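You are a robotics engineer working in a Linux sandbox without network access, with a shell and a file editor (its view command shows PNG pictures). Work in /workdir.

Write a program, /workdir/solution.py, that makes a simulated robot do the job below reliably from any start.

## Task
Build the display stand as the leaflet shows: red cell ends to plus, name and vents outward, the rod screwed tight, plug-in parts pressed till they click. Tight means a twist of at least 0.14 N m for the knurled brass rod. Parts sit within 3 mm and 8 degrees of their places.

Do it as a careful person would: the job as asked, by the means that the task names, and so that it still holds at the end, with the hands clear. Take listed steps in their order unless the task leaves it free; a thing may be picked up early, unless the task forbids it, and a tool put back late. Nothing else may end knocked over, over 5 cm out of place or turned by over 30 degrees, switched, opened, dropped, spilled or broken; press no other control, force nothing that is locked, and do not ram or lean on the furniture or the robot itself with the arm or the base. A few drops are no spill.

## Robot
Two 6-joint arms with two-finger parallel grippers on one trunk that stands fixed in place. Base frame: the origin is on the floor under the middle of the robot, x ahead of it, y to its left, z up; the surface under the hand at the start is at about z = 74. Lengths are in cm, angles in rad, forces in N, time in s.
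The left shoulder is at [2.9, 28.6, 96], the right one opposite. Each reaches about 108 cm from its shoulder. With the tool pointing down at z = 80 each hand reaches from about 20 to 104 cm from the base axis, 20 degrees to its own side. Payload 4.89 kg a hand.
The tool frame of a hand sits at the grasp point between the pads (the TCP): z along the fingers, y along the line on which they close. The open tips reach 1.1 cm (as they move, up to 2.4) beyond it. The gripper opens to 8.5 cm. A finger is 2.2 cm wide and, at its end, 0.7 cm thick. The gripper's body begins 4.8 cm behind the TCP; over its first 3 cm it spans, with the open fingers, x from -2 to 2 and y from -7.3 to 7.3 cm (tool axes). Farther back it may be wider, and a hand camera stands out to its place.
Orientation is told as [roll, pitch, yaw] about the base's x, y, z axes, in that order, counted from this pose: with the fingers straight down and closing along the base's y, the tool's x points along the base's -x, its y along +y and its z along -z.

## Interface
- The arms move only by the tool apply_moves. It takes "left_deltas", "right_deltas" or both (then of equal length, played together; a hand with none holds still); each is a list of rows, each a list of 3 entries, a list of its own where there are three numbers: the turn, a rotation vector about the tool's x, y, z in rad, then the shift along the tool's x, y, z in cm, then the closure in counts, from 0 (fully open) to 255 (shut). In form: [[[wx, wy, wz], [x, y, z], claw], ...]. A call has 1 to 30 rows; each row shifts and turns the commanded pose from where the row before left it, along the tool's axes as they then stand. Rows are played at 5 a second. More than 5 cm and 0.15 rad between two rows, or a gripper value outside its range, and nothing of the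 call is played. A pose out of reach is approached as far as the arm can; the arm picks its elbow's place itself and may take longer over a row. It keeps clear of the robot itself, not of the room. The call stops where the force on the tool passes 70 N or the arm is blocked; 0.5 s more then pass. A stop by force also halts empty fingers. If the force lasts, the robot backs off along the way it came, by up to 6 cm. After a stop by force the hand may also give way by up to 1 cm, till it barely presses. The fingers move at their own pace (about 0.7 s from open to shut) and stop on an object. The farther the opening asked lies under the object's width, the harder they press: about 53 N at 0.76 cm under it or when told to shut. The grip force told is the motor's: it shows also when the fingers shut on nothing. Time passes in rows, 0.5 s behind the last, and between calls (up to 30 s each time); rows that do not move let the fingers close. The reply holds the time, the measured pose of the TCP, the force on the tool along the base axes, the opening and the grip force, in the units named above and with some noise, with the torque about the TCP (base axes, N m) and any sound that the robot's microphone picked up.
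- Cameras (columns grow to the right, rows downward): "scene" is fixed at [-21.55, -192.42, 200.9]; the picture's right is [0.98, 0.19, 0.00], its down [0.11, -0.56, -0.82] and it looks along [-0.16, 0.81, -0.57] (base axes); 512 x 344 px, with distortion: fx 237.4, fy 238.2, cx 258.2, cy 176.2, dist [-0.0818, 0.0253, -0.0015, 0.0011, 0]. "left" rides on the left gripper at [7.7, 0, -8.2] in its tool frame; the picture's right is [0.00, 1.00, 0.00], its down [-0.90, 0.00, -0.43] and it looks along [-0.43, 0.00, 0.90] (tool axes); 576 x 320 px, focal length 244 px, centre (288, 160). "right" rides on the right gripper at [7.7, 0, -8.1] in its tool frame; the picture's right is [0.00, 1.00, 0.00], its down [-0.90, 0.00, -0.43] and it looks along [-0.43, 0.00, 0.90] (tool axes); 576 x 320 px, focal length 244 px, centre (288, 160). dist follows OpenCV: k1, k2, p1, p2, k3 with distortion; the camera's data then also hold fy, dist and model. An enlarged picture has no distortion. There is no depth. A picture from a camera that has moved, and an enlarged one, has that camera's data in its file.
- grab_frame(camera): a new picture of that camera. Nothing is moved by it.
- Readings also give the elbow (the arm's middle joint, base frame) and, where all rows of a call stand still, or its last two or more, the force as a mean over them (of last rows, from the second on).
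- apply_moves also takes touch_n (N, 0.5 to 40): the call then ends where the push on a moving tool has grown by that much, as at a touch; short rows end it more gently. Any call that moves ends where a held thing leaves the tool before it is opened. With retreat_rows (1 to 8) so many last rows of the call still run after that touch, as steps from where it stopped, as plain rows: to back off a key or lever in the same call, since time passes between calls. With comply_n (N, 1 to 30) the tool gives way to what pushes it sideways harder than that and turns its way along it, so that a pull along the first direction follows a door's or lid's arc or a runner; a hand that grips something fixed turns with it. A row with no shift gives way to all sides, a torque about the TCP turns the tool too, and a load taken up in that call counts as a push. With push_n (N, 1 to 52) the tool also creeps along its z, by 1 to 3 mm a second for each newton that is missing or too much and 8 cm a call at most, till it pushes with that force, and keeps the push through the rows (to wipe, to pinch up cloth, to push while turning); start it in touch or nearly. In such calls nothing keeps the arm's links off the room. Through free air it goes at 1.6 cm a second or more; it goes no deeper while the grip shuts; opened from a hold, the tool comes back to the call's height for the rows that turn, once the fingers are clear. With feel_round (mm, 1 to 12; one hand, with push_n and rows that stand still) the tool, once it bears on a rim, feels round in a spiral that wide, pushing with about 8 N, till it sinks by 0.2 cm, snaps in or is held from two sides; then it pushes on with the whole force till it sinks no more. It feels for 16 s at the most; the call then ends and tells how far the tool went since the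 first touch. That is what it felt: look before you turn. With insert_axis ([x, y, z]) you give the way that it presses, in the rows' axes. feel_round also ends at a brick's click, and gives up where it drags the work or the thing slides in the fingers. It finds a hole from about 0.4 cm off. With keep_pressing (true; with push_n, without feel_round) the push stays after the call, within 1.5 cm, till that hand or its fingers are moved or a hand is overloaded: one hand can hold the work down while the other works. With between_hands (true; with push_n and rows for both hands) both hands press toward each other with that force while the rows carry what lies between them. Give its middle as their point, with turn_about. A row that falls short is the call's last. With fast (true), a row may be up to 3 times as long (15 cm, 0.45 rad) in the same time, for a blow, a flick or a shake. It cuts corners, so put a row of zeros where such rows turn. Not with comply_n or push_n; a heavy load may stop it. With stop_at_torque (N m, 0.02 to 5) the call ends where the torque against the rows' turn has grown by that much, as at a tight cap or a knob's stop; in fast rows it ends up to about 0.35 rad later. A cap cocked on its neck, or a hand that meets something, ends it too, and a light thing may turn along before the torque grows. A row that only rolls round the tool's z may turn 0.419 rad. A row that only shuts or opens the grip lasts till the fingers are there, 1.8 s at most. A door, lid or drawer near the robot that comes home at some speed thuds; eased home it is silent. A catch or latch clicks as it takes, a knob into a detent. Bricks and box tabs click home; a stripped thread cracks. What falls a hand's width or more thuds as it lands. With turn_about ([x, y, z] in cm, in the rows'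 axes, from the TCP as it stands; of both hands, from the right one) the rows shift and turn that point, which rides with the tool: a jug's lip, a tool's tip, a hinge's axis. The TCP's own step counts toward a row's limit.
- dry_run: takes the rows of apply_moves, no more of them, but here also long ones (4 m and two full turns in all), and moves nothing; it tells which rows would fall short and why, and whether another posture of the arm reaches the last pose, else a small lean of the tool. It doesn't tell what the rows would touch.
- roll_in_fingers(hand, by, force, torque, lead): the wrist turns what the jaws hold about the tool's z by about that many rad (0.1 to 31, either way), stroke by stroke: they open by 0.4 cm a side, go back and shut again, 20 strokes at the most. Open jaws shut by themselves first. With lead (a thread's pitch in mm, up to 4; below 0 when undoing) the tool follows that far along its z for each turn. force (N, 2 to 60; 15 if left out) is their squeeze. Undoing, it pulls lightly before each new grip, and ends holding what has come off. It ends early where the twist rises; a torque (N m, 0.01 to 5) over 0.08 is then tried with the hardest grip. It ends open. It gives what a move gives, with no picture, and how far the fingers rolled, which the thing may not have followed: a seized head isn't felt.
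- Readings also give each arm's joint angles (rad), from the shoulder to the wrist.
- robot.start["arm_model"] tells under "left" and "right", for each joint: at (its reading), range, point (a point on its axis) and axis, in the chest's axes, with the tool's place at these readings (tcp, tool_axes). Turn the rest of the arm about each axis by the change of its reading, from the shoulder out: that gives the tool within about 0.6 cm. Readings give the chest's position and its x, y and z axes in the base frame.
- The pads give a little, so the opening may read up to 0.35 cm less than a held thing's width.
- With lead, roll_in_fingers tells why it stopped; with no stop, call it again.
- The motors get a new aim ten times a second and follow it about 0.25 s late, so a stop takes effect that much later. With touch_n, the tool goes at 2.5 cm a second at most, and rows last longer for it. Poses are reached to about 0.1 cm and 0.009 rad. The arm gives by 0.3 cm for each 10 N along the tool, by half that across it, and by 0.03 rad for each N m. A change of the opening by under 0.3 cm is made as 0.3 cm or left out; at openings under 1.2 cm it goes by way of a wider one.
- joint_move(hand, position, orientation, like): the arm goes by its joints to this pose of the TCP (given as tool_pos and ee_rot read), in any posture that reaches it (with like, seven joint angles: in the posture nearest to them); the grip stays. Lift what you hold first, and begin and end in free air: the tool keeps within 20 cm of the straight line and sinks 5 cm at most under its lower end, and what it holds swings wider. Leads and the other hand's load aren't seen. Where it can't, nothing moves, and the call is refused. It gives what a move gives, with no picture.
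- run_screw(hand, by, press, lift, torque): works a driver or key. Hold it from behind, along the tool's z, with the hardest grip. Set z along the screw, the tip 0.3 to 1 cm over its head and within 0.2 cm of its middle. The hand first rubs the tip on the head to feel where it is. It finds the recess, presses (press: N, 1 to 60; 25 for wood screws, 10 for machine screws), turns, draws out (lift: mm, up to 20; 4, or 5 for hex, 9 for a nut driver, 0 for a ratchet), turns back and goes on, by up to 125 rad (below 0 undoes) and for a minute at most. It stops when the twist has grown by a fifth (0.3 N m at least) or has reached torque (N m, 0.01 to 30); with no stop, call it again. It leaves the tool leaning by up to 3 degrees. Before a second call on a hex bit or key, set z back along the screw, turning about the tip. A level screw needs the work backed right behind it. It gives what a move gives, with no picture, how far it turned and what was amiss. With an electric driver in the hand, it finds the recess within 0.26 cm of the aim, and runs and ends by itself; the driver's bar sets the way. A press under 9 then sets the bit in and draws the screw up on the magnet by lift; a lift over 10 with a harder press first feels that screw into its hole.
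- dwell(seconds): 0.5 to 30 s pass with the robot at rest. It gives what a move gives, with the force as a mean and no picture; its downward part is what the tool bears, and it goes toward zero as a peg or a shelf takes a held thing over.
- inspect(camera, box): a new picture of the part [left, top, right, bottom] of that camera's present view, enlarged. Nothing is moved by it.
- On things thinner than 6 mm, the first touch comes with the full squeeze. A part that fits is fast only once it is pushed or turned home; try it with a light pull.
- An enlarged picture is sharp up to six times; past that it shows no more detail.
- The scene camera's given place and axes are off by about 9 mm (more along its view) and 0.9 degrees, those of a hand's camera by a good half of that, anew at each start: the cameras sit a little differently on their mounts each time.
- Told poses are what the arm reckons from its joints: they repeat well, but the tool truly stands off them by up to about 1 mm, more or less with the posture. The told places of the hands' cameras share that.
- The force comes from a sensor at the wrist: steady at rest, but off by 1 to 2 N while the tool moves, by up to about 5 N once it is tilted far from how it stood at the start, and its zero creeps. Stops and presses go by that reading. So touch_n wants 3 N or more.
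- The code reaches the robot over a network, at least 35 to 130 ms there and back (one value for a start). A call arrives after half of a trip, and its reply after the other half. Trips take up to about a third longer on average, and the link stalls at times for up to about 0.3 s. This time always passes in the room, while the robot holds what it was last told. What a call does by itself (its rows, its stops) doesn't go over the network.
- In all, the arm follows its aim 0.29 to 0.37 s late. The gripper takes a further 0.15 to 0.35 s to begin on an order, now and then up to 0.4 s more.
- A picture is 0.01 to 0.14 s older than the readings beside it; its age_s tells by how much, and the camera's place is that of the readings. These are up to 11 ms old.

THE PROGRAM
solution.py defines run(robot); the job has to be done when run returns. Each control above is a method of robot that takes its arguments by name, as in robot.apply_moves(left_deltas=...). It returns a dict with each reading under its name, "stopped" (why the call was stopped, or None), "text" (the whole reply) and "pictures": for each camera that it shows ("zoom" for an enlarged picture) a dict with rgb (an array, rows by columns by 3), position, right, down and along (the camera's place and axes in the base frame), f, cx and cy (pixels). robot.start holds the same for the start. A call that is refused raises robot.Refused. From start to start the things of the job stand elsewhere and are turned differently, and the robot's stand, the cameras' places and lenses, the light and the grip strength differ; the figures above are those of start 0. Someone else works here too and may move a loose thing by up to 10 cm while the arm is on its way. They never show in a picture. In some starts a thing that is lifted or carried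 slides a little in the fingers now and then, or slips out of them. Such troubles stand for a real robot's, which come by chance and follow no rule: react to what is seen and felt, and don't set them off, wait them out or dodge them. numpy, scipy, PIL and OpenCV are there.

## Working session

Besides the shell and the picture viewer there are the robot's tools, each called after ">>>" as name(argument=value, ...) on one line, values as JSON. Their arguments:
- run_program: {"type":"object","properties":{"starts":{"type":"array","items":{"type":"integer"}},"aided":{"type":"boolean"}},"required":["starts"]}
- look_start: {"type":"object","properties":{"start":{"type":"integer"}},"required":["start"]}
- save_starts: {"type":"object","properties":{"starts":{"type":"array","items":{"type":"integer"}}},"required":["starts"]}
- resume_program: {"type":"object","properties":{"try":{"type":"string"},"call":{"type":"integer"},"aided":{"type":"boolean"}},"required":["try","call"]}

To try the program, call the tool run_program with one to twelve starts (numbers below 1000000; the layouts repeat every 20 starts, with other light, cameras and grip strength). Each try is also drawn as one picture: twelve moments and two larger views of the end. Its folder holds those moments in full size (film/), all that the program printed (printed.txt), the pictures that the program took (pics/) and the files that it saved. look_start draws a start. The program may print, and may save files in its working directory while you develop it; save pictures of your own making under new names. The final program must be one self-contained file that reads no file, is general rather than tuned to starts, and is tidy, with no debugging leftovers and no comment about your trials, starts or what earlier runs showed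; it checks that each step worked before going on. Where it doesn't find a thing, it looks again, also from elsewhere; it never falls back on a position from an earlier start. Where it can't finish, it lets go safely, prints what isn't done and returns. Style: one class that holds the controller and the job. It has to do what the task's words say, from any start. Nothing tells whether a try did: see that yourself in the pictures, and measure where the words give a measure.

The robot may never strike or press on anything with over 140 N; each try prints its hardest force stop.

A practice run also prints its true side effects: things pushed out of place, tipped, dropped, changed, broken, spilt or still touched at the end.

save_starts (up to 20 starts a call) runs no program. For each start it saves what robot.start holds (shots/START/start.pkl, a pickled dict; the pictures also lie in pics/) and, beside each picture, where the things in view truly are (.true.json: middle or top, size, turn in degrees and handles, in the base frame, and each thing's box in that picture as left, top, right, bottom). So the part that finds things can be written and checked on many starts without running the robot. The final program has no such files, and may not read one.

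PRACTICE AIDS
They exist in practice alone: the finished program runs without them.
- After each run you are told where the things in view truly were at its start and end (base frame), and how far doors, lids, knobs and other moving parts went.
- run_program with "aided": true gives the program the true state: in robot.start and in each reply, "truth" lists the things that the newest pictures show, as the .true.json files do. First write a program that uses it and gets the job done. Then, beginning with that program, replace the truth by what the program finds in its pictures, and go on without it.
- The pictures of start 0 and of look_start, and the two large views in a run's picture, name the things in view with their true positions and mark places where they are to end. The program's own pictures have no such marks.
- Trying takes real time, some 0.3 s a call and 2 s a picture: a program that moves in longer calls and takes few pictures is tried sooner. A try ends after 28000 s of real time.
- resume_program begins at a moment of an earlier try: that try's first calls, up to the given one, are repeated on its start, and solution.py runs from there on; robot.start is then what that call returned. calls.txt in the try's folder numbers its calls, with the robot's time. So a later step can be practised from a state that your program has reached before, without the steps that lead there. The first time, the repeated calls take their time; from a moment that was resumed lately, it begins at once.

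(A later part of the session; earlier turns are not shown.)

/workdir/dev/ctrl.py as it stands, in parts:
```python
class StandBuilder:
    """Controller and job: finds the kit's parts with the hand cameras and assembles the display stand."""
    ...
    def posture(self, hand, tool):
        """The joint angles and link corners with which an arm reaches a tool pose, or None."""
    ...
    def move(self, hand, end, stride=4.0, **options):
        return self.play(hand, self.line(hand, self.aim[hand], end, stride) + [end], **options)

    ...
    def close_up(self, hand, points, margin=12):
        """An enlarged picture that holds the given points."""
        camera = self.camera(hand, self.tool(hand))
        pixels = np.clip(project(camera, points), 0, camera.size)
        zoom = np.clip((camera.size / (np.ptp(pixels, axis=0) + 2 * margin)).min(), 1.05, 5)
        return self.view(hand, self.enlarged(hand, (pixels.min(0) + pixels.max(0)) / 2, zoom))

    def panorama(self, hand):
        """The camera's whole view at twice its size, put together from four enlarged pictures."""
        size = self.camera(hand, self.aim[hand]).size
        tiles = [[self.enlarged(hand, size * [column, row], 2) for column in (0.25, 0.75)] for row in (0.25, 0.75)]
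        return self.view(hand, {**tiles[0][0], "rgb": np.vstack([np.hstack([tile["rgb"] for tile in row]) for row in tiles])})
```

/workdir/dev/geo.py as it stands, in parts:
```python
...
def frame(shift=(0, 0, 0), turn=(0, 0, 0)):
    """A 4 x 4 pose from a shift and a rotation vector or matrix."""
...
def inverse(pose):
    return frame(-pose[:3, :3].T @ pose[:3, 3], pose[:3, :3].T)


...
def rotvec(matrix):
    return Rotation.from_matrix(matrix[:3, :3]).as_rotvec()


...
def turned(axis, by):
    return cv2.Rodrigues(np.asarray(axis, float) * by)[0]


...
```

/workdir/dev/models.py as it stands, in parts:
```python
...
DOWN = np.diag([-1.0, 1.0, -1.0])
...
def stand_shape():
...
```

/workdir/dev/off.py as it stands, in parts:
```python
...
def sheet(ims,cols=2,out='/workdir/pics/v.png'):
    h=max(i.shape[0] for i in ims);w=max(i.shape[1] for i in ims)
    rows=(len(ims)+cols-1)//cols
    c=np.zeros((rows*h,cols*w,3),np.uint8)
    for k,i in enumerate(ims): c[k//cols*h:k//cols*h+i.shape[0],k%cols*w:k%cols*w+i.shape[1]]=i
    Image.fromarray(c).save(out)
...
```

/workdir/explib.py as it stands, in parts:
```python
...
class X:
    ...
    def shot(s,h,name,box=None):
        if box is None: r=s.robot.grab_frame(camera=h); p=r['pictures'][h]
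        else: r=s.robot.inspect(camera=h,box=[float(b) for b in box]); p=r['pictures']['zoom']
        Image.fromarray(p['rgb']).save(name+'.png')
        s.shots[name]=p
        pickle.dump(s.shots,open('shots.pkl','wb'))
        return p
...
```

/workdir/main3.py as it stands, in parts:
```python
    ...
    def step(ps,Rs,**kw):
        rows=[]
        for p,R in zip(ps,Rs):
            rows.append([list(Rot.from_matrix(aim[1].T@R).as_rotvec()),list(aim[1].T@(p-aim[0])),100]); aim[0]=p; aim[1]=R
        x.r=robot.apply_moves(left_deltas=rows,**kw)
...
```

```bash
cd /workdir/dev; cat geo.py models.py
```

```text
from functools import lru_cache
from types import SimpleNamespace as Record

import cv2
import numpy as np
from scipy.spatial.transform import Rotation

X, Y, Z = np.eye(3)


def frame(shift=(0, 0, 0), turn=(0, 0, 0)):
    """A 4 x 4 pose from a shift and a rotation vector or matrix."""
    pose = np.eye(4)
    turn = np.asarray(turn, float)
    pose[:3, :3] = turn if turn.ndim == 2 else cv2.Rodrigues(turn)[0]
    pose[:3, 3] = shift
    return pose


def inverse(pose):
    return frame(-pose[:3, :3].T @ pose[:3, 3], pose[:3, :3].T)


def carry(pose, points):
    return np.asarray(points) @ pose[:3, :3].T + pose[:3, 3]


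def unit(vectors):
    return vectors / np.maximum(np.linalg.norm(vectors, axis=-1, keepdims=True), 1e-12)


def rotvec(matrix):
    return Rotation.from_matrix(matrix[:3, :3]).as_rotvec()


def angle(axis, start, end):
    """The turn about an axis that takes one direction towards another."""
    return np.arctan2(axis @ np.cross(start, end), start @ end - (start @ axis) * (end @ axis))


def turned(axis, by):
    return cv2.Rodrigues(np.asarray(axis, float) * by)[0]


def prism(outline, low, high, colour, pose=np.eye(4), taper=1.0):
    """A convex solid: an anticlockwise outline drawn from z = low to high, its top scaled by taper."""
    outline = np.asarray(outline, float)
    count, middle = len(outline), outline.mean(0)
    foot = np.c_[outline, np.full(count, low)]
    top = np.c_[middle + (outline - middle) * taper, np.full(count, high + 1e-4)]
    sides = unit(np.cross(np.roll(foot, -1, 0) - foot, top - foot))
    normals = np.r_[sides, [-Z, Z]] @ pose[:3, :3].T
    corners = carry(pose, np.r_[foot, top])
    offsets = (normals * corners[np.r_[:count, 0, count]]).sum(1)
    edges = [(count + i, count + (i + 1) % count, i, count + 1) for i in range(count)]
    if high > low:
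        edges += [(i, (i + 1) % count, i, count) for i in range(count)]
        edges += [(i, count + i, i, (i - 1) % count) for i in range(count)]
    return Record(corners=corners, normals=normals, offsets=offsets, edges=edges, colour=colour, flat=high == low)


def box(xs, ys, zs, colour, pose=np.eye(4)):
    (x0, x1), (y0, y1) = sorted(xs), sorted(ys)
    return prism([(x0, y0), (x1, y0), (x1, y1), (x0, y1)], *sorted(zs), colour, pose)


def drum(radius, low, high, colour, pose=np.eye(4), taper=1.0):
    angles = np.arange(32) * np.pi / 16
    return prism(1.003 * radius * np.c_[np.cos(angles), np.sin(angles)], low, high, colour, pose, taper)


def gap(solid, points):
    """How far the points lie outside a solid (never overstated); negative within."""
    return (points @ solid.normals.T - solid.offsets).max(1)


def skin(solid, spacing):
    """Samples of a solid's faces: rows of place, normal and area."""
    count = len(solid.corners) // 2
    foot, top = solid.corners[:count], solid.corners[count:]
    rows = []
    for i in range(0 if solid.flat else count):
        j = (i + 1) % count
        sizes = np.linalg.norm([foot[j] - foot[i], top[i] - foot[i]], axis=1)
        u, v = [grid.reshape(-1, 1) for grid in np.meshgrid(*[spread(size, spacing) for size in sizes])]
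        points = (1 - v) * (foot[i] + u * (foot[j] - foot[i])) + v * (top[i] + u * (top[j] - top[i]))
        rows.append(np.c_[points, np.tile(np.r_[solid.normals[i], sizes.prod() / len(points)], (len(points), 1))])
    for cap, normal in [(top, solid.normals[-1]), (foot, solid.normals[-2])][:1 if solid.flat else 2]:
        axes = unit(np.array([cap[1] - cap[0], np.cross(normal, cap[1] - cap[0])]))
        flat = (cap - cap[0]) @ axes.T
        low, sizes = flat.min(0), np.ptp(flat, axis=0)
        grid = np.stack(np.meshgrid(*[spread(size, min(spacing, size / 3)) for size in sizes]), -1).reshape(-1, 2)
        points = cap[0] + (low + grid * sizes) @ axes
        points = points[gap(solid, points) < 1e-3]
        rows.append(np.c_[points, np.tile(np.r_[normal, sizes.prod() / len(grid)], (len(points), 1))])
    return np.concatenate(rows)


def rims(solid, spacing):
    """Samples of a solid's edges: rows of place, tangent, the normals on both sides, and whether it is sharp."""
    rows = []
    for a, b, *faces in solid.edges:
        a, b = solid.corners[a], solid.corners[b]
        one, other = solid.normals[[-1, -1] if solid.flat else faces]
        points = a + spread(np.linalg.norm(b - a), spacing)[:, None] * (b - a)
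        rows.append(np.c_[points, np.tile(np.r_[unit(b - a), one, other, solid.flat or one @ other < 0.9], (len(points), 1))])
    return np.concatenate(rows)


def spread(length, spacing):
    count = max(1, round(length / spacing))
    return (np.arange(count) + 0.5) / count


def shape(solids, spacing):
    """A body made of solids, with samples of the faces and edges that lie open."""
    faces, edges, colours = [], [], []
    for solid in solids:
        face, edge = skin(solid, 2 * spacing), rims(solid, spacing)
        for other in solids:
            if other is not solid:
                face = face[gap(other, face[:, :3]) > 0.004] if not solid.flat else face
                if other.colour == solid.colour and not other.flat:
                    edge = edge[gap(other, edge[:, :3]) > 0.004]
        faces.append(face)
        edges.append(edge)
        colours += [solid.colour] * len(face)
    faces, edges = np.concatenate(faces), np.concatenate(edges)
    corners = np.concatenate([solid.corners for solid in solids])
    return Record(solids=solids, corners=corners, middle=(corners.min(0) + corners.max(0)) / 2,
                  skin=faces[:, :3], outward=faces[:, 3:6], areas=faces[:, 6], colours=np.array(colours),
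                  points=edges[:, :3], tangents=edges[:, 3:6], normals=(edges[:, 6:9], edges[:, 9:12]),
                  sharp=edges[:, 12] > 0, cloud=np.r_[faces[:, :3], edges[edges[:, 12] > 0, :3][::2]])


def hidden(solids, points, eye, grow=-0.01):
    """Which points the solids hide from the eye."""
    result = np.zeros(len(points), bool)
    rays = eye - points
    for solid in solids:
        if solid.flat:
            continue
        middle = solid.corners.mean(0)
        reach = np.linalg.norm(solid.corners - middle, axis=1).max() + 2 * abs(grow)
        near = np.flatnonzero(np.linalg.norm(np.cross(unit(rays), middle - points), axis=1) < reach)
        room = solid.offsets + grow - points[near] @ solid.normals.T
        rate = rays[near] @ solid.normals.T
        rate[np.abs(rate) < 1e-9] = 1e-9
        enter = np.where(rate < 0, room / rate, 0).max(1, initial=0)
        leave = np.where(rate > 0, room / rate, 1).min(1, initial=1)
        result[near[enter < leave]] = True
    return result


def project(view, points):
    local = carry(inverse(view.pose), points)
    return view.centre + view.focal * local[:, :2] / np.maximum(local[:, 2:], 0.1)


def outline(body, pose, view, screens=()):
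    """The samples of a body's edges that the view shows: their places and tangents in the body's frame."""
    eye = carry(inverse(pose), view.pose[:3, 3])
    rays = unit(eye - body.points)
    one, other = [(rays * normals).sum(1) > 0 for normals in body.normals]
    pixels = project(view, carry(pose, body.points))
    height, width = view.image.shape[:2]
    keep = np.where(body.sharp, one | other, one ^ other)
    keep &= (pixels > 4).all(1) & (pixels < [width - 5, height - 5]).all(1)
    keep &= np.abs((rays * body.tangents).sum(1)) < 0.97
    index = np.flatnonzero(keep)
    index = index[~hidden(body.solids, body.points[index], eye)]
    for solids, place in screens:
        local = inverse(place)
        index = index[~hidden(solids, carry(local @ pose, body.points[index]), carry(local, view.pose[:3, 3]), 0.06)]
    return index


def seek_edges(view, points, tangents, reach):
    """For each edge sample: the nearest clear edge in the picture along its normal, the normal and a weight."""
    pixels = project(view, points)
    along = unit(project(view, points + 0.01 * tangents) - pixels)
    normals = along[:, ::-1] * [1, -1]
    steps = np.arange(-reach - 2, reach + 3)
    strip = 0
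    for side in (-2, 0, 2):
        grid = ((pixels + side * along - 0.5)[:, None] + steps[:, None] * normals[:, None]).astype(np.float32)
        strip = strip + cv2.remap(view.image, grid[..., 0], grid[..., 1], cv2.INTER_LINEAR, borderMode=cv2.BORDER_REPLICATE)
    slope = np.linalg.norm(strip[:, 2:] - strip[:, :-2], axis=2) / 6
    left, middle, right = slope[:, :-2], slope[:, 1:-1], slope[:, 2:]
    merit = ((middle >= left) & (middle > right)) * np.sqrt(middle) * np.exp(-0.7 * (steps[2:-2] / reach) ** 2)
    row, best = np.arange(len(points)), merit.argmax(1)
    left, middle, right = left[row, best], middle[row, best], right[row, best]
    shift = best - reach + np.clip(0.5 * (left - right) / np.minimum(left - 2 * middle + right, -1e-6), -0.5, 0.5)
    weights = (merit[row, best] > 0) * np.clip((middle - view.grain) / (4 * view.grain), 0, 1)
    return pixels + shift[:, None] * normals, normals, weights


# The kit, in cm. The stand's frame lies under the middle of its floor, with the front at -x and the cells at +y.
# A part's frame lies under its middle as it stands when seated; a cell's lies in its middle, red end to -y.
BOARD = ((-13.5, 18.5), (-40.0, 40.0))
BOARD_THICK = 0.9
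OPEN = 8.53
DOWN = np.diag([-1.0, 1.0, -1.0])
UNDER = frame(turn=np.pi * X)
ALONG = frame(turn=np.pi / 2 * X)


def stand_shape():
    solids = [box((-5.7, 5.7), (-10.5, 10.5), (0, 1), "brown"), box((-5.7, -5.2), (-2, 2), (1, 1), "wood"),
              box((-0.6, 0.6), (2.7, 3.9), (1, 1), "red"), box((-1.5, 1.5), (-8.6, -3.4), (1, 1.4), "black"),
              box((-0.6, 0.6), (-4.97, -4.42), (1.4, 2.05), "brass"), drum(0.39, 1, 8.75, "brass"),
              drum(0.35, 8.75, 9.03, "brass", taper=0.75)]
    post = [((4.4, 5.7), (9.2, 10.5)), ((5.145, 5.7), (8.7, 9.2)), ((3.9, 4.455), (8.7, 9.2)),
            ((3.9, 4.4), (9.945, 10.5)), ((3.9, 4.4), (9.2, 9.255))]
    for side in (-1, 1):
        solids += [box(side * np.array(xs), end * np.array(ys), (1, 5.4), "brown") for xs, ys in post for end in (-1, 1)]
        holder = frame((1.9 * side, 5.5, 0))
        solids.append(box((-1.1, 1.1), (-2.9, 2.9), (1, 1.4), "black", holder))
        for end in (-1, 1):
            solids.append(box((-0.49, 0.49), (2.57 * end, 2.87 * end), (1.4, 2.5), "black", holder))
            solids += [box((0.78 * clip, 1.05 * clip), (1.6 * end, 2.2 * end), (1.4, 2.15), "black", holder) for clip in (-1, 1)]
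    return shape(solids, 0.25)


def part_shapes():
    def hole(radius, height, y=0.0):
        return drum(radius, height, height, "black", frame((0, y, 0)))

    def bore(radius):
        return drum(radius, 0, 0, "black", UNDER)

    def panel(length):
        return shape([box((-0.3, 0.3), (-length / 2, length / 2), (0, 4.4), "wood")], 0.2)

    boss = [(2.4, -1.8), (2.4, 1.8), (1.8, 2.4), (-1.8, 2.4), (-2.4, 1.8), (-2.4, -1.8), (-1.8, -2.4), (1.8, -2.4)]
    shaft = frame((0, 1.3, 0))
    return {
        "weight": shape([drum(2.0, 0, 1.55, "grey"), hole(0.45, 1.55), bore(0.45)], 0.15),
        "cell": shape([drum(0.715, -2.5, 1.0, "green", ALONG), drum(0.715, 1.0, 2.37, "red", ALONG),
                       drum(0.25, 2.37, 2.5, "steel", ALONG)], 0.12),
        "dimmer": shape([box((-2, 2), (-2.8, 2.8), (0, 0.16), "green"), box((-0.9, 0.9), (0.4, 2.2), (0.16, 1.95), "steel"),
                         drum(0.65, 1.95, 2.2, "brass", shaft), drum(0.44, 2.2, 4.6, "steel", shaft),
                         drum(0.29, 4.6, 5.35, "steel", shaft), box((-0.95, 0.95), (-2.55, -0.55), (0.16, 0.32), "black"),
                         box((-0.27, 0.27), (-2.0, -1.1), (0.32, 0.85), "brass"),
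                         box((-0.62, 0.62), (-1.63, -0.97), (0, 0), "steel", UNDER)], 0.12),
        "relay": shape([box((-0.75, 0.75), (-0.95, 0.95), (0, 1.6), "orange"),
                        box((-0.32, 0.32), (-0.5, 0.5), (0, 0), "black", UNDER)], 0.08),
        "long panel": panel(18.2),
        "end panel": panel(8.7),
        "lid": shape([box((-5.7, 5.7), (-10.5, 10.5), (0, 0.6), "wood"), prism(boss, 0.6, 1.8, "brown"),
                      hole(0.46, 1.8), hole(0.53, 0.6, -4.7)], 0.25),
        "flange": shape([drum(1.7, 0, 0.9, "brass"), hole(0.45, 1.1), bore(0.45)], 0.12),
        "rod": shape([drum(1.28, 0, 1.6, "brass"), drum(0.5, 1.6, 9.0, "brass"), drum(0.3, 9.0, 9.75, "brass")], 0.15),
        "knob": shape([drum(1.16, 0, 1.6, "white"), bore(0.34)], 0.1),
        "head": shape([drum(1.2, 0, 1.7, "black"), drum(0.9, 1.7, 1.8, "red")], 0.1),
    }


def finger_reach(width):
    """How far the finger tips stand beyond the TCP at an opening."""
    return np.sqrt(5.715 ** 2 - (width / 2 - 0.6) ** 2) - 3.265


@lru_cache(None)
def gripper(width):
    """The hand's solids in the tool frame: the pads first, then their backs, the links, the body and the camera."""
    half, tip = width / 2, finger_reach(width)
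    profile = frame(turn=np.c_[Y, Z, X])
    link = np.array([(half + 0.1, tip - 3.75), (0.3, -8.2), (6.4 + 0.1 * half, -8.2), (6.4 + 0.15 * half, -6.3),
                     (half + 3.2, tip - 4.9), (half + 1.5, tip - 3.75)], np.float32)
    solids = [box((-1.1, 1.1), (side * half, side * (half + 0.67)), (tip - 3.75, tip), "black") for side in (-1, 1)]
    solids += [box((-0.8, 0.8), (side * half, side * (half + 1.35)), (tip - 3.75, tip - 0.6), "black") for side in (-1, 1)]
    solids += [prism(cv2.convexHull(link * np.float32([side, 1]))[:, 0], -2.0, 2.0, "black", profile) for side in (-1, 1)]
    return solids + [box((-2, 2), (-3, 3), (-10, -4.7), "black"), drum(4.1, -20, -9.6, "black"),
                     box((-5.9, -3), (-2, 2), (-12.6, -8.1), "black"), box((6.4, 10.3), (-2.2, 2.2), (-12.2, -8.1), "black"),
                     box((3, 7), (-1, 1), (-13, -10.3), "black")]
```

```bash
cd /workdir/dev; cat ctrl.py collect.py off.py
```

```text
class StandBuilder:
    """Controller and job: finds the kit's parts with the hand cameras and assembles the display stand."""

    def __init__(self, robot):
        self.robot, self.reply = robot, robot.start
        self.aim = {hand: self.tool(hand) for hand in HANDS}
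        self.claw = {hand: 0 for hand in HANDS}
        self.arms = {hand: self.arm_geometry(hand) for hand in HANDS}
        self.lens = {hand: np.zeros(7) for hand in HANDS}
        self.mount = {hand: inverse(self.aim[hand]) @ self.told_camera(robot.start["pictures"][hand]) for hand in HANDS}

    # ---- Arms

    def tool(self, hand):
        turn = Rotation.from_euler("xyz", self.reply[hand + "_ee_rot"]).as_matrix()
        return frame(self.reply[hand + "_tool_pos"], turn @ DOWN)

    def width(self, hand):
        return self.reply[hand + "_width"]

    def arm_geometry(self, hand):
        model = self.robot.start["arm_model"][hand]
        chest = frame(self.reply["chest position"], np.transpose(self.reply["chest axes"]))
        return Record(at=np.array(model["at"]), limits=np.array(model["range"]), points=carry(chest, model["point"]),
                      axes=unit(np.array(model["axis"]) @ chest[:3, :3].T), tool=self.tool(hand))

    def posture(self, hand, tool):
        """The joint angles and link corners with which an arm reaches a tool pose, or None."""
        arm = self.arms[hand]
        points, axes, pitch_axis = arm.points, arm.axes, arm.axes[1]
        length = (arm.tool[:3, 3] - points[5]) @ arm.tool[:3, 2]
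        home, wrist = [pose[:3, 3] - length * pose[:3, 2] - points[0] for pose in (arm.tool, tool)]
        aside = home @ pitch_axis / np.hypot(*wrist[:2])
        if abs(aside) > 0.7:
            return None
        pan = angle(axes[0], pitch_axis, turned(Z, np.arccos(aside)) @ wrist)
        back = turned(axes[0], -pan)
        x, z = back @ tool[:3, 0], back @ tool[:3, 2]
        hinge = np.cross(pitch_axis, z) * np.sign(np.cross(pitch_axis, arm.tool[:3, 2]) @ axes[5])
        pitch = angle(pitch_axis, axes[5], hinge)
        swing = turned(pitch_axis, pitch)
        second, first = [points[0] + back @ wrist + swing @ (points[i] - points[0] - home) for i in (5, 4)]
        upper, fore, span = [link - pitch_axis * (link @ pitch_axis)
                             for link in (points[3] - points[1], points[4] - points[3], first - points[1])]
        cosine = (span @ span - upper @ upper - fore @ fore) / (2 * np.sqrt((upper @ upper) * (fore @ fore)))
        if abs(cosine) > np.cos(LEAST_BEND):
            return None
        bend = np.arccos(cosine) - angle(pitch_axis, upper, fore)
        lift = angle(pitch_axis, upper + turned(pitch_axis, bend) @ fore, span)
        nod = angle(axes[5], arm.tool[:3, 2], swing.T @ z)
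        roll = angle(axes[6], arm.tool[:3, 0], turned(axes[5], -nod) @ swing.T @ x)
        joints = arm.at + [pan, lift, 0, bend, (pitch - lift - bend) * (axes[4] @ pitch_axis), nod, roll]
        middle = arm.limits.mean(1)
        joints = middle + (joints - middle + np.pi) % (2 * np.pi) - np.pi
        margin = np.minimum(joints - arm.limits[:, 0], arm.limits[:, 1] - joints)
        if np.delete(margin, 2).min() < 0.1 or abs(np.sin(joints[5])) < 0.35:
            return None
        elbow = points[1] + turned(pitch_axis, lift) @ (points[3] - points[1])
        corners = (np.array([elbow, first, second]) - points[0]) @ back
        return Record(joints=joints, corners=np.r_[corners, [wrist]] + points[0])

    def attitude(self, hand, joints):
        """The tool's axes at these joint angles."""
        arm = self.arms[hand]
        turn = np.eye(3)
        for axis, by in zip(arm.axes, joints - arm.at):
            turn = turn @ turned(axis, by)
        return turn @ arm.tool[:3, :3]

    def line(self, hand, start, end, stride=4.0):
        """Tool poses, one a row, along a straight line; the tool turns the way that its joints allow."""
        turn = rotvec(inverse(start) @ end)
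        ends = [self.posture(hand, pose) for pose in (start, end)] if np.linalg.norm(turn) > 0.5 else [None]
        count = max(2, int(np.ceil(np.linalg.norm(end[:3, 3] - start[:3, 3]) / stride * 1.2)))
        while True:
            shares = np.arange(1, count + 1) / count
            shares -= 0.2 * np.sin(2 * np.pi * shares) / (2 * np.pi) * (1 + 3 * (count < 5))
            turns = [self.attitude(hand, ends[0].joints + share * (ends[1].joints - ends[0].joints)) if all(ends)
                     else start[:3, :3] @ turned(turn, share) for share in shares]
            poses = [frame(start[:3, 3] + share * (end[:3, 3] - start[:3, 3]), turn)
                     for share, turn in zip(shares, turns)][:-1] + [end]
            largest = max(np.linalg.norm(rotvec(inverse(a) @ b)) for a, b in zip([start] + poses, poses))
            if largest < 0.145:
                return poses
            count = max(count + 1, int(count * largest / 0.145))

    def play(self, hand, poses, **options):
        """Play tool poses as rows. True if all of them were played."""
        for first in range(0, len(poses), 30):
            rows, start = [], self.aim[hand]
            for pose in poses[first:first + 30]:
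                step = inverse(self.aim[hand]) @ pose
                rows.append([rotvec(step).tolist(), step[:3, 3].tolist(), self.claw[hand]])
                self.aim[hand] = pose
            self.reply = self.robot.apply_moves(**{hand + "_deltas": rows}, **options)
            if self.reply["stopped"]:
                self.aim[hand] = self.tool(hand)
                return False
        return True

    def move(self, hand, end, stride=4.0, **options):
        return self.play(hand, self.line(hand, self.aim[hand], end, stride) + [end], **options)

    # ---- Pictures

    @staticmethod
    def told_camera(shot):
        left, _, right = np.linalg.svd(np.c_[shot["right"], shot["down"], shot["along"]])
        return frame(shot["position"], left @ right)

    def view(self, hand, shot):
        image = cv2.GaussianBlur(shot["rgb"].astype(np.float32), (0, 0), 0.8)
        view = Record(hand=hand, image=image, told=self.told_camera(shot), told_focal=shot["f"], width=self.width(hand),
                      centre=np.array([shot["cx"], shot["cy"]]), grain=1.5)
        view.tool = view.told @ inverse(self.mount[hand])
        self.correct(view, self.lens[hand])
        return view

    @staticmethod
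    def correct(view, lens):
        view.pose, view.focal = view.told @ frame(lens[:3], lens[3:6]), view.told_focal * (1 + lens[6])

    def camera(self, hand, tool):
        """What a hand's camera would be at a tool pose."""
        shot = self.robot.start["pictures"][hand]
        view = Record(told=tool @ self.mount[hand], told_focal=shot["f"], centre=np.array([shot["cx"], shot["cy"]]),
                      size=np.array(shot["rgb"].shape[1::-1]))
        self.correct(view, self.lens[hand])
        return view

    def enlarged(self, hand, middle, zoom):
        size = self.camera(hand, self.aim[hand]).size
        half = size / 2 / zoom
        middle = np.clip(middle, half, size - half)
        return self.robot.inspect(camera=hand, box=np.r_[middle - half, middle + half].tolist())["pictures"]["zoom"]

    def close_up(self, hand, points, margin=12):
        """An enlarged picture that holds the given points."""
        camera = self.camera(hand, self.tool(hand))
        pixels = np.clip(project(camera, points), 0, camera.size)
        zoom = np.clip((camera.size / (np.ptp(pixels, axis=0) + 2 * margin)).min(), 1.05, 5)
        return self.view(hand, self.enlarged(hand, (pixels.min(0) + pixels.max(0)) / 2, zoom))

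    def panorama(self, hand):
        """The camera's whole view at twice its size, put together from four enlarged pictures."""
        size = self.camera(hand, self.aim[hand]).size
        tiles = [[self.enlarged(hand, size * [column, row], 2) for column in (0.25, 0.75)] for row in (0.25, 0.75)]
        return self.view(hand, {**tiles[0][0], "rgb": np.vstack([np.hstack([tile["rgb"] for tile in row]) for row in tiles])})

    def shoot(self, hand, point, azimuth, slant, distance, yaw=0., pitch=0.):
        eye = point + distance * np.array([np.sin(slant) * np.cos(azimuth), np.sin(slant) * np.sin(azimuth), np.cos(slant)])
        turn = turned(Z, yaw) @ turned(Y, pitch) @ DOWN
        tool = frame(eye - turn @ self.mount[hand][:3, 3], turn)
        if not self.posture(hand, tool): return False
        self.move(hand, tool)
        p=self.posture(hand,self.tool(hand))
        if p: self.ikerr=max(getattr(self,'ikerr',0),np.abs(p.joints-self.reply[hand+'_joint angles']).max())
        return True

HANDS=("left","right"); LEAST_BEND=0.3
import pickle,time
def run(robot):
    b=StandBuilder(robot); out={'start':{h:robot.start['pictures'][h] for h in HANDS},'mount':b.mount,'views':[]}
    truth={}
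    def note(r):
        for t in r['truth']['things'] if isinstance(r['truth'],dict) else r['truth']:
            truth[(t['name'],tuple(t['centre']))]=t
    note(robot.start)
    insp=robot.inspect
    def keep(tag,v):
        out['views'].append((tag,v.hand,v.told,v.told_focal,v.centre,v.width,b.lastrgb))
    ov=b.view
    def view(hand,shot): b.lastrgb=shot['rgb']; return ov(hand,shot)
    b.view=view
    F=np.array([t for t in truth.values() if t['name']=='stand floor'][0]['centre'])*[1,1,0]+[0,0,74.9]
    out['F']=F
    stand=stand_shape()
    park={h:frame([42,s*48,108],DOWN) for h,s in zip(HANDS,(1,-1))}
    for h,s in zip(HANDS,(1,-1)):
        b.shoot(h,F+[-7,s*25,0],0,0,45,0,0.44) or print('no survey')
        keep('survey',b.panorama(h)); note(robot.grab_frame(camera=h))
        b.move(h,park[h])
    for h,s in zip(HANDS,(1,-1)):
        for yaw,pitch,slant in [(0,0.4,0.05),(-s*1.3,-0.1,0.5),(0,-0.35,0.75),(s*1.3,0,0.45)]:
            if b.shoot(h,F+[0,0,2],yaw+np.pi,slant,27,yaw,pitch): keep('cal',b.close_up(h,stand.corners+F))
            else: print('no cal',h,yaw,pitch)
        for t in list(truth.values()):
            P=np.array(t['centre'])
            if t['name'] in('stand floor','blue project board','blue t-shirt','stand leaflet') or 'panel' in t['name']: continue
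            if (P[1]>F[1])!=(s>0): continue
            r=max(t['size'])/2+.5
            for az in (np.pi-1.0,np.pi+1.0):
                if b.shoot(h,P,az,0.45,25+r*.5): keep((t['name'],tuple(P)),b.close_up(h,P+r*np.array([X,-X,Y,-Y]),6))
                else: print('no look',t['name'])
        b.move(h,park[h])
    out['truth']=list(truth.values())
    print(len(truth),'things; ik err',b.ikerr)
    pickle.dump(out,open('data.pkl','wb'))
import sys,pickle,json; sys.path.insert(0,'/workdir/dev')
from geo import *
from PIL import Image
def mkview(p,corr=np.eye(4),fs=1.0):
    R=np.c_[p['right'],p['down'],p['along']]
    u,_,vt=np.linalg.svd(R); told=frame(p['position'],u@vt)
    img=cv2.GaussianBlur(p['rgb'].astype(np.float32),(0,0),0.8)
    return Record(image=img,rgb=p['rgb'],told=told,pose=told@corr,focal=p['f']*fs,f0=p['f'],centre=np.array([p['cx'],p['cy']]),grain=1.5)
def loadpic(path):
    d=json.load(open(path[:-4]+'.json')); d['rgb']=np.array(Image.open(path).convert('RGB')); return d
def draw(view,items,scale=2):
    im=cv2.resize(view.rgb,None,fx=scale,fy=scale,interpolation=cv2.INTER_CUBIC)
    for body,pose in items:
        idx=outline(body,pose,view)
        if len(idx)==0: continue
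        for u,v in project(view,carry(pose,body.points[idx])):
            cv2.circle(im,(int((u*scale-.5)*16),int((v*scale-.5)*16)),12,(0,255,255),-1,cv2.LINE_AA,4)
    return im[::-1,::-1]
def sheet(ims,cols=2,out='/workdir/pics/v.png'):
    h=max(i.shape[0] for i in ims);w=max(i.shape[1] for i in ims)
    rows=(len(ims)+cols-1)//cols
    c=np.zeros((rows*h,cols*w,3),np.uint8)
    for k,i in enumerate(ims): c[k//cols*h:k//cols*h+i.shape[0],k%cols*w:k%cols*w+i.shape[1]]=i
    Image.fromarray(c).save(out)
def ray(view,uv):
    return unit(view.pose[:3,:3]@np.r_[(np.array(uv)-view.centre)/view.focal,1])
def onplane(view,uv,z):
    d=ray(view,uv);c=view.pose[:3,3]; return c+d*(z-c[2])/d[2]
def tri(obs):
    A=np.zeros((3,3));b=np.zeros(3)
    for v,uv in obs:
        d=ray(v,uv);M=np.eye(3)-np.outer(d,d);A+=M;b+=M@v.pose[:3,3]
    return np.linalg.solve(A,b)

from scipy.optimize import least_squares
def samples(solids,spacing):
    """topology-stable samples: rows (solid, a, b, t) and a body"""
    top=[];rows=[]
    for si,s in enumerate(solids):
        for a,b,one,other in s.edges:
            A,B=s.corners[a],s.corners[b]; n=max(1,int(np.linalg.norm(B-A)/spacing))
            n1,n2=(s.normals[-1],s.normals[-1]) if s.flat else (s.normals[one],s.normals[other])
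            for t in (np.arange(n)+.5)/n:
                top.append((si,a,b,t)); rows.append(np.r_[A+t*(B-A),unit(B-A),n1,n2,s.flat or n1@n2<.9])
    top=np.array(top);rows=np.array(rows);keep=np.ones(len(top),bool)
    for si,o in enumerate(solids):
        if o.flat: continue
        same=np.array([solids[int(k)].colour==o.colour for k in top[:,0]])&(top[:,0]!=si)
        keep&=~(same&(gap(o,rows[:,:3])<.004))
    top=top[keep];rows=rows[keep]
    off=np.cumsum([0]+[len(s.corners) for s in solids])
    ia=(off[top[:,0].astype(int)]+top[:,1]).astype(int);ib=(off[top[:,0].astype(int)]+top[:,2]).astype(int);t=top[:,3:4]
    def pts(sol):
        c=np.concatenate([s.corners for s in sol]);return c[ia]*(1-t)+c[ib]*t
    return Record(solids=solids,points=rows[:,:3],tangents=rows[:,3:6],normals=(rows[:,6:9],rows[:,9:12]),sharp=rows[:,12]>0,corners=np.concatenate([s.corners for s in solids])),pts
def paramfit(build,par,pose,views,groups,corr,fs,free_cam,pose_sig,reaches=(10,6,4,3,3),spacing=.2,gsig=(.04,.0015),fixed=(),screens=None):
    names=[k for k in par if k not in fixed]; ng=max(groups)+1
    x=np.r_[[par[k] for k in names],np.zeros(6),corr,fs,np.zeros(6*ng)]; n=len(names); x0=x.copy()
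    sig=np.r_[np.full(n,.3),pose_sig,np.array([1,1,1,.03,.03,.03,.03])*(1 if free_cam else 1e-5),np.tile(np.repeat(gsig,3),ng)]
    def setup(x):
        for v,g in zip(views,groups):
            e=x[n+13+6*g:n+19+6*g]
            v.pose=v.told@frame(x[n+6:n+9],x[n+9:n+12])@frame([0,3.5,10.5])@frame(e[:3],e[3:])@frame([0,-3.5,-10.5]); v.focal=v.f0*x[n+12]
        return frame(pose[:3,3]+x[n:n+3],cv2.Rodrigues(x[n+3:n+6])[0]@pose[:3,:3])
    def mk(x): return build(Record(**{**par,**dict(zip(names,x[:n]))}))
    for reach in reaches:
        P=setup(x); body,pts=samples(mk(x),spacing); obs=[]
        for v in views:
            idx=outline(body,P,v,screens(v) if screens else ())
            if len(idx)==0: obs.append(None);continue
            r=max(2,int(reach*(v.f0/732)**.5))
            obs.append((idx,*seek_edges(v,carry(P,body.points[idx]),body.tangents[idx]@P[:3,:3].T,r)))
        def res(x,pp=None):
            P=setup(x); pp=carry(P,pts(mk(x)) if pp is None else pp)
            return np.concatenate([((project(v,pp[o[0]])-o[1])*o[2]).sum(1) for v,o in zip(views,obs) if o])
        w0=np.concatenate([o[3] for o in obs if o]); r=res(x); pp=pts(mk(x))
        J=np.array([(res(x+np.eye(len(x))[i]*1e-4,None if i<n else pp)-r)/1e-4 for i in range(len(x))]).T
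        d=np.zeros(len(x))
        for it in range(8):
            w=w0/(1+((r+J@d)/(reach/4))**2)**1.5
            H=J.T@(J*w[:,None])/9+np.diag(sig**-2.)
            d=-np.linalg.solve(H,J.T@(w*r)/9+(x-x0)/sig**2)
        x=x+d
    sd=np.sqrt(np.diag(np.linalg.inv(H))); P=setup(x)
    print('median res',np.median(np.abs(r+J@d)).round(2),'n',len(r))
    print(', '.join(f'{k}={x[i]:.3f}({sd[i]*1000:.0f})' for i,k in enumerate(names)))
    print('pose',P[:3,3].round(3),x[n+3:n+6].round(4),'cam',x[n+6:n+13].round(4)); print('groups',x[n+13:].reshape(-1,6)[:,:3].round(2).tolist())
    return samples(mk(x),spacing)[0],P,x[n+6:n+13]
def groupsof(views):
    g=[];keys=[]
    for v in views:
        for i,k in enumerate(keys):
            if np.abs(k-v.told).max()<.03: g.append(i);break
        else: keys.append(v.told);g.append(len(keys)-1)
    return g
```

```bash
cd /workdir/dev; python3 - <<'E'
import re
s=open('ctrl.py').read()
s=s.replace("""            largest = max(np.linalg.norm(rotvec(inverse(a) @ b)) for a, b in zip([start] + poses, poses))
            if largest < 0.145:
                return poses
            count = max(count + 1, int(count * largest / 0.145))""","""            steps = [inverse(a) @ b for a, b in zip([start] + poses, poses)]
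            excess = max(max(np.linalg.norm(rotvec(step)) / 0.145, np.linalg.norm(step[:3, 3]) / 4.9) for step in steps)
            if excess < 1:
                return poses
            count = max(count + 1, int(count * excess))""")
open('ctrl.py','w').write(s)
E
cat > vw.py <<'E'
import sys,pickle,numpy as np
from off import *
d=pickle.load(open(sys.argv[1],'rb'))
tags=sys.argv[2]
ims=[v[6][::-1,::-1] for v in d['views'] if (v[0]==tags or (tags=='parts' and isinstance(v[0],tuple)))]
print([v[0] for v in d['views']])
sc=float(sys.argv[4]) if len(sys.argv)>4 else 1
sheet([cv2.resize(np.ascontiguousarray(i),None,fx=sc,fy=sc,interpolation=cv2.INTER_AREA) for i in ims],int(sys.argv[3]))
E
python3 vw.py ../runs/008_start6/data.pkl survey 1
```

```text
['survey', 'survey', 'cal', 'cal', 'cal', ('green cell', (np.float64(69.3), np.float64(17.4), np.float64(75.6))), ('green cell', (np.float64(69.3), np.float64(17.4), np.float64(75.6))), ('green cell', (np.float64(47.7), np.float64(21.1), np.float64(74.7))), ('green cell', (np.float64(47.7), np.float64(21.1), np.float64(74.7))), ('dimmer board', (np.float64(61.1), np.float64(35.6), np.float64(76.0))), ('dimmer board', (np.float64(61.1), np.float64(35.6), np.float64(76.0))), ('orange relay', (np.float64(75.9), np.float64(40.7), np.float64(75.7))), ('orange relay', (np.float64(75.9), np.float64(40.7), np.float64(75.7))), 'cal', 'cal', 'cal', ('ballast weight', (np.float64(60.8), np.float64(-6.9), np.float64(75.7))), ('ballast weight', (np.float64(60.8), np.float64(-6.9), np.float64(75.7))), ('stand lid', (np.float64(81.5), np.float64(-24.5), np.float64(75.8))), ('stand lid', (np.float64(81.5), np.float64(-24.5), np.float64(75.8))), ('brass flange', (np.float64(70.0), np.float64(-15.0), np.float64(75.4))), ('brass flange', (np.float64(70.0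), np.float64(-15.0), np.float64(75.4))), ('knurled brass rod', (np.float64(72.5), np.float64(-33.8), np.float64(75.8))), ('knurled brass rod', (np.float64(72.5), np.float64(-33.8), np.float64(75.8))), ('padded rod head', (np.float64(71.6), np.float64(-23.0), np.float64(75.8))), ('padded rod head', (np.float64(71.6), np.float64(-23.0), np.float64(75.8))), ('dimmer knob', (np.float64(44.1), np.float64(-20.5), np.float64(74.8))), ('dimmer knob', (np.float64(44.1), np.float64(-20.5), np.float64(74.8)))]
```

View /workdir/pics/v.png

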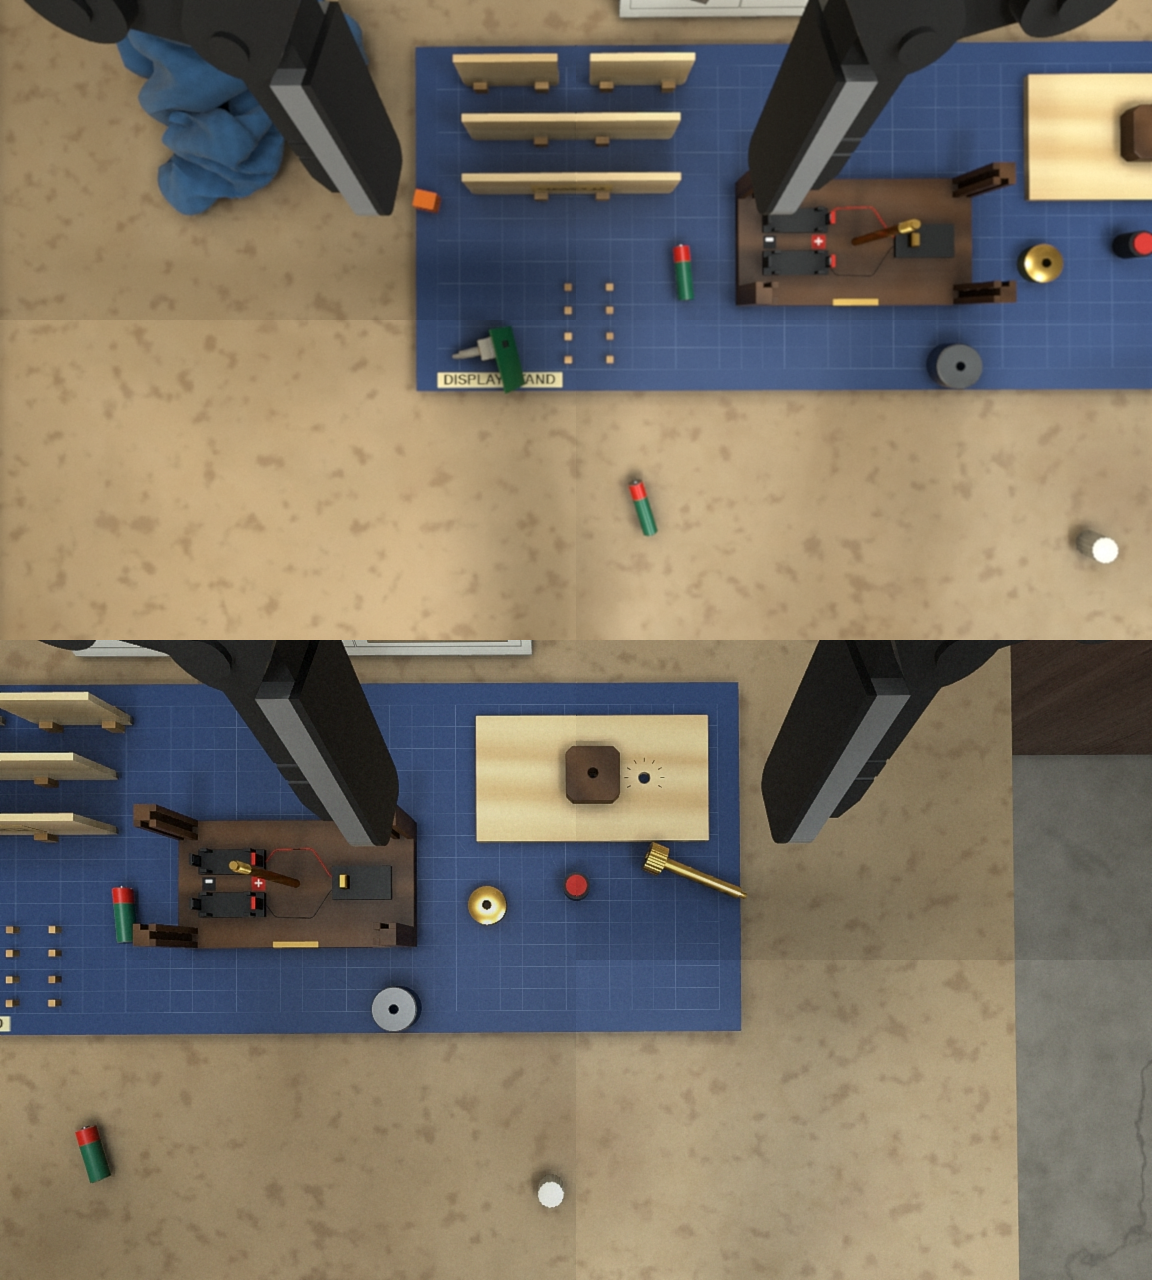

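```bash
cd /workdir/dev; python3 vw.py ../runs/008_start6/data.pkl parts 4 0.7 >/dev/null
```

```text
(no output)
```

View /workdir/pics/v.png

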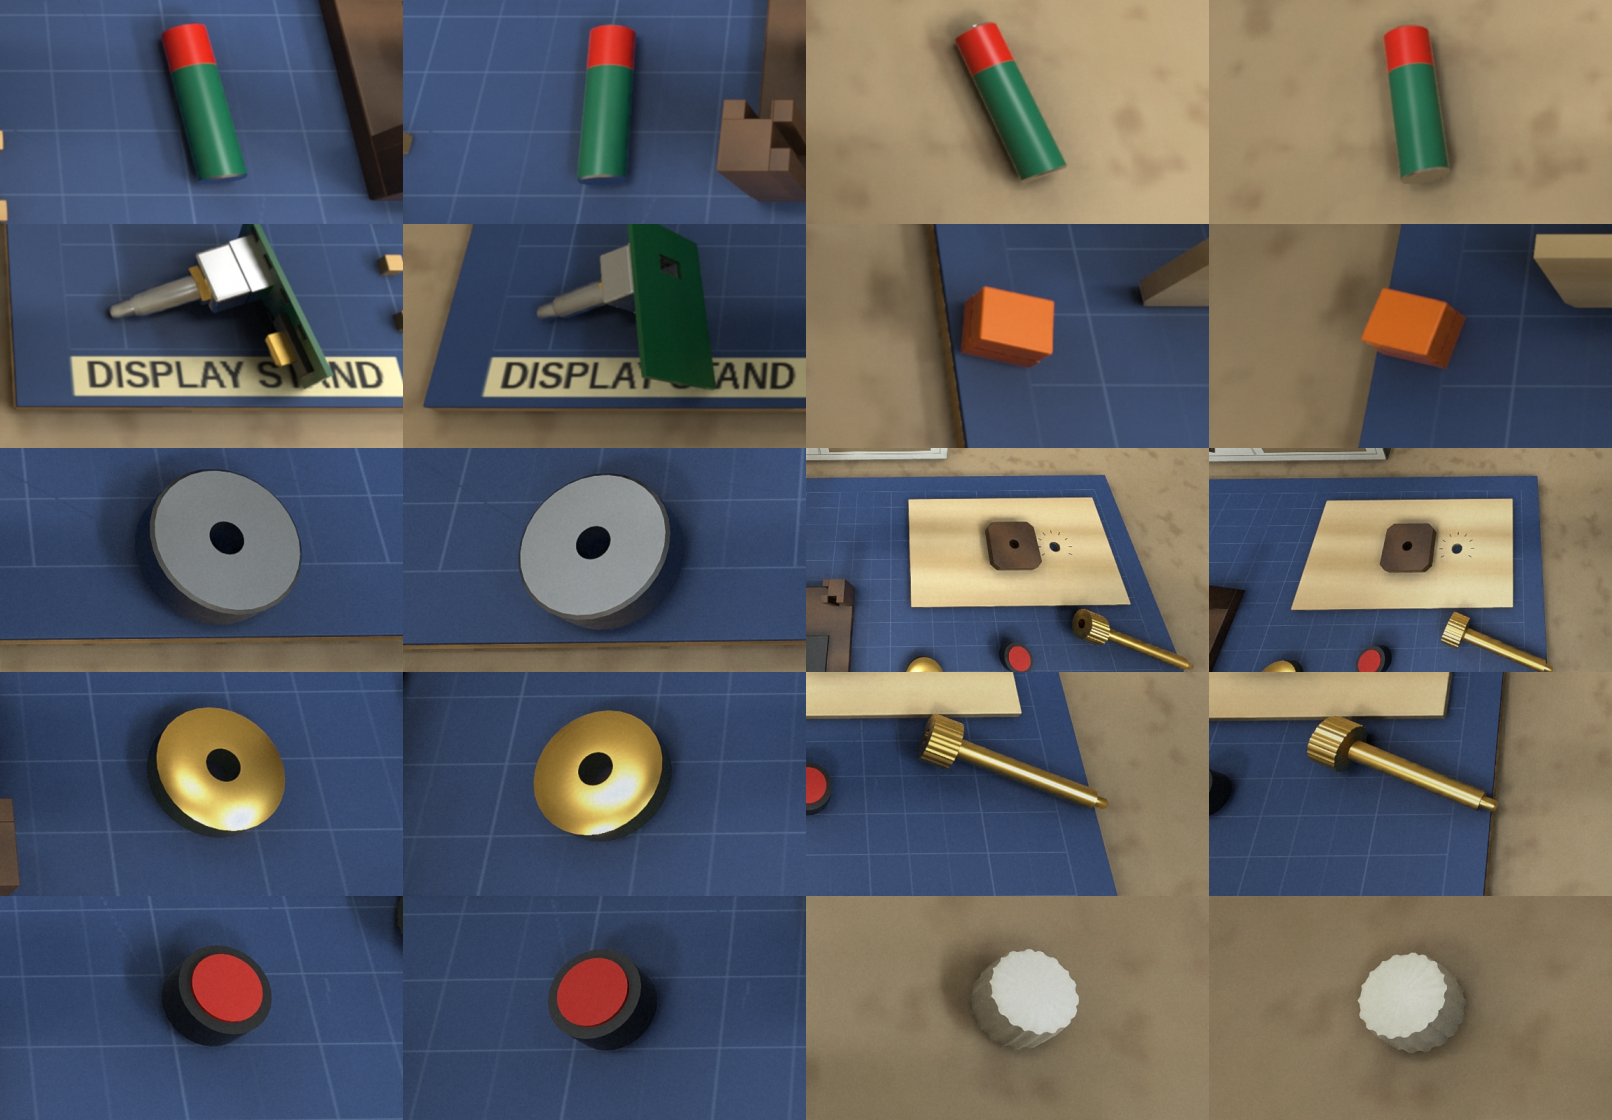

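```bash
cd /workdir; python3 - <<'E'
import json,glob,pickle,collections,numpy as np
names=collections.Counter(); rel=collections.defaultdict(list)
for s in range(20):
    T={}
    for f in glob.glob(f'shots/{s}/pics/*.true.json'):
        d=json.load(open(f)); 
        for t in (d['things'] if isinstance(d,dict) else d): T[(t['name'],tuple(t.get('centre',t.get('top',[0,0,0]))))]=t
    F=[k[1] for k in T if k[0]=='stand floor']
    for k in T:
        names[k[0]]+=1
        if F: rel[k[0]].append(np.r_[np.array(k[1])[:2]-F[0][:2],k[1][:2]])
print(names)
for k,v in rel.items(): v=np.array(v); print(k,v.min(0).round(0),v.max(0).round(0))
print(t)
E
```

```text
Counter({'end panel': 40, 'green cell': 34, 'name panel': 20, 'vent panel': 20, 'stand lid': 20, 'brass flange': 20, 'knurled brass rod': 20, 'stand floor': 20, 'orange relay': 19, 'padded rod head': 19, 'ballast weight': 18, 'blue project board': 18, 'dimmer knob': 17, 'dimmer board': 16, 'blue t-shirt': 7, 'stand leaflet': 4})
ballast weight [-21. -10.  46. -11.] [-3. 19. 72. 21.]
name panel [ 5. 26. 62. 12.] [ 5. 26. 82. 32.]
vent panel [10. 26. 67. 12.] [10. 26. 87. 32.]
end panel [15. 20. 72.  6.] [15. 31. 92. 38.]
stand lid [  8. -38.  66. -46.] [ 15. -26.  91. -20.]
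brass flange [ -2. -17.  55. -30.] [ -2. -17.  75. -10.]
green cell [-25.  -2.  38.  -0.] [-3. 26. 72. 31.]
dimmer board [-31.  15.  45.  10.] [-3. 36. 64. 36.]
orange relay [-1. 30. 61. 26.] [18. 45. 94. 49.]
knurled brass rod [ -6. -48.  56. -54.] [ 18. -18.  84. -16.]
padded rod head [ -6. -38.  52. -45.] [ 18. -14.  95. -22.]
dimmer knob [-26. -32.  42. -43.] [ -9. -14.  66.  -7.]
stand floor [  0.   0.  57. -13.] [ 0.  0. 77.  7.]
blue project board [  2.   0.  60. -13.] [ 2.  0. 80.  7.]
blue t-shirt [18. 55. 75. 47.] [18. 55. 95. 62.]
stand leaflet [31.  0. 88. -8.] [31.  2. 93.  7.]
{'name': 'blue project board', 'centre': [79.5, -13.0, 74.9], 'size': [80.0, 32.0, 1.9], 'yaw': -90.0, 'tilt': 0, 'foot_top_z': [74.0, 75.9], 'box': [0, 140, 362, 266]}
```

```bash
cd /workdir/dev; cat > collect.py <<'E'

    def shoot(self, hand, point, azimuth, slant, distance, yaw=0., pitch=0.):
        eye = point + distance * np.array([np.sin(slant) * np.cos(azimuth), np.sin(slant) * np.sin(azimuth), np.cos(slant)])
        turn = turned(Z, yaw) @ turned(Y, pitch) @ DOWN
        tool = frame(eye - turn @ self.mount[hand][:3, 3], turn)
        if not self.posture(hand, tool): return False
        self.move(hand, tool)
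        return True

HANDS=("left","right"); LEAST_BEND=0.3
import pickle,time
def run(robot):
    b=StandBuilder(robot); out={'start':{h:robot.start['pictures'][h] for h in HANDS},'mount':b.mount,'views':[]}
    truth={}
    def note(r):
        for t in r['truth']['things'] if isinstance(r['truth'],dict) else r['truth']:
            truth[(t['name'],tuple(t['centre']))]=t
        return r
    note(robot.start)
    def keep(tag,v):
        out['views'].append((tag,v.hand,v.told,v.told_focal,v.centre,v.width,b.lastrgb))
    ov=b.view
    def view(hand,shot): b.lastrgb=shot['rgb']; return ov(hand,shot)
    b.view=view
    F=np.array([t for t in truth.values() if t['name']=='stand floor'][0]['centre'])*[1,1,0]+[0,0,74.9]
    out['F']=F
    stand=stand_shape()
    park={h:frame([42,s*48,108],DOWN) for h,s in zip(HANDS,(1,-1))}
    b.move('right',park['right'])
    for h,s in zip(HANDS,(1,-1)):
        for P in (np.array([58,s*20,74.9]),F+[11,s*27,0]):
            if not any(b.shoot(h,P-back*X,0,0,47,0,pitch) for back in (0,3,6,9) for pitch in (0.44,0.3)): print('no survey')
            keep('survey',b.panorama(h)); keep('whole',b.view(h,note(robot.grab_frame(camera=h))['pictures'][h]))
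        b.move(h,park[h])
    for h,s in zip(HANDS,(1,-1)):
        for yaw,pitch,slant in [(0,0.3,0.1),(-s*1.3,-0.1,0.5),(0,-0.35,0.75),(s*1.3,0,0.45)]:
            if any(b.shoot(h,F+[0,0,2],yaw+np.pi,slant+k,27,yaw,pitch-k) for k in (0,.1,.2,.3)): keep('cal',b.close_up(h,stand.corners+F))
            else: print('no cal',h,yaw,pitch)
        for t in list(truth.values()):
            P=np.array(t['centre'])
            if t['name'] in('stand floor','blue project board','blue t-shirt','stand leaflet') or t['name'] in ('name panel',): continue
            if (P[1]>F[1])!=(s>0): continue
            r=max(t['size'])/2+.5
            for az in (np.pi-1.0,np.pi+1.0):
                if any(b.shoot(h,P,np.pi+(az-np.pi)*(1-k),0.45+k/2,25+r*.5,0,-k) for k in (0,.2,.4)): keep((t['name'],tuple(P)),b.close_up(h,P+r*np.array([X,-X,Y,-Y]),6))
                else: print('no look',t['name'])
        b.move(h,park[h])
    out['truth']=list(truth.values())
    print(len(truth),'things')
    pickle.dump(out,open('data.pkl','wb'))
E
cat geo.py models.py ctrl.py collect.py > ../solution.py; python3 -c "import ast;ast.parse(open('../solution.py').read())"
```

```text
(no output)
```

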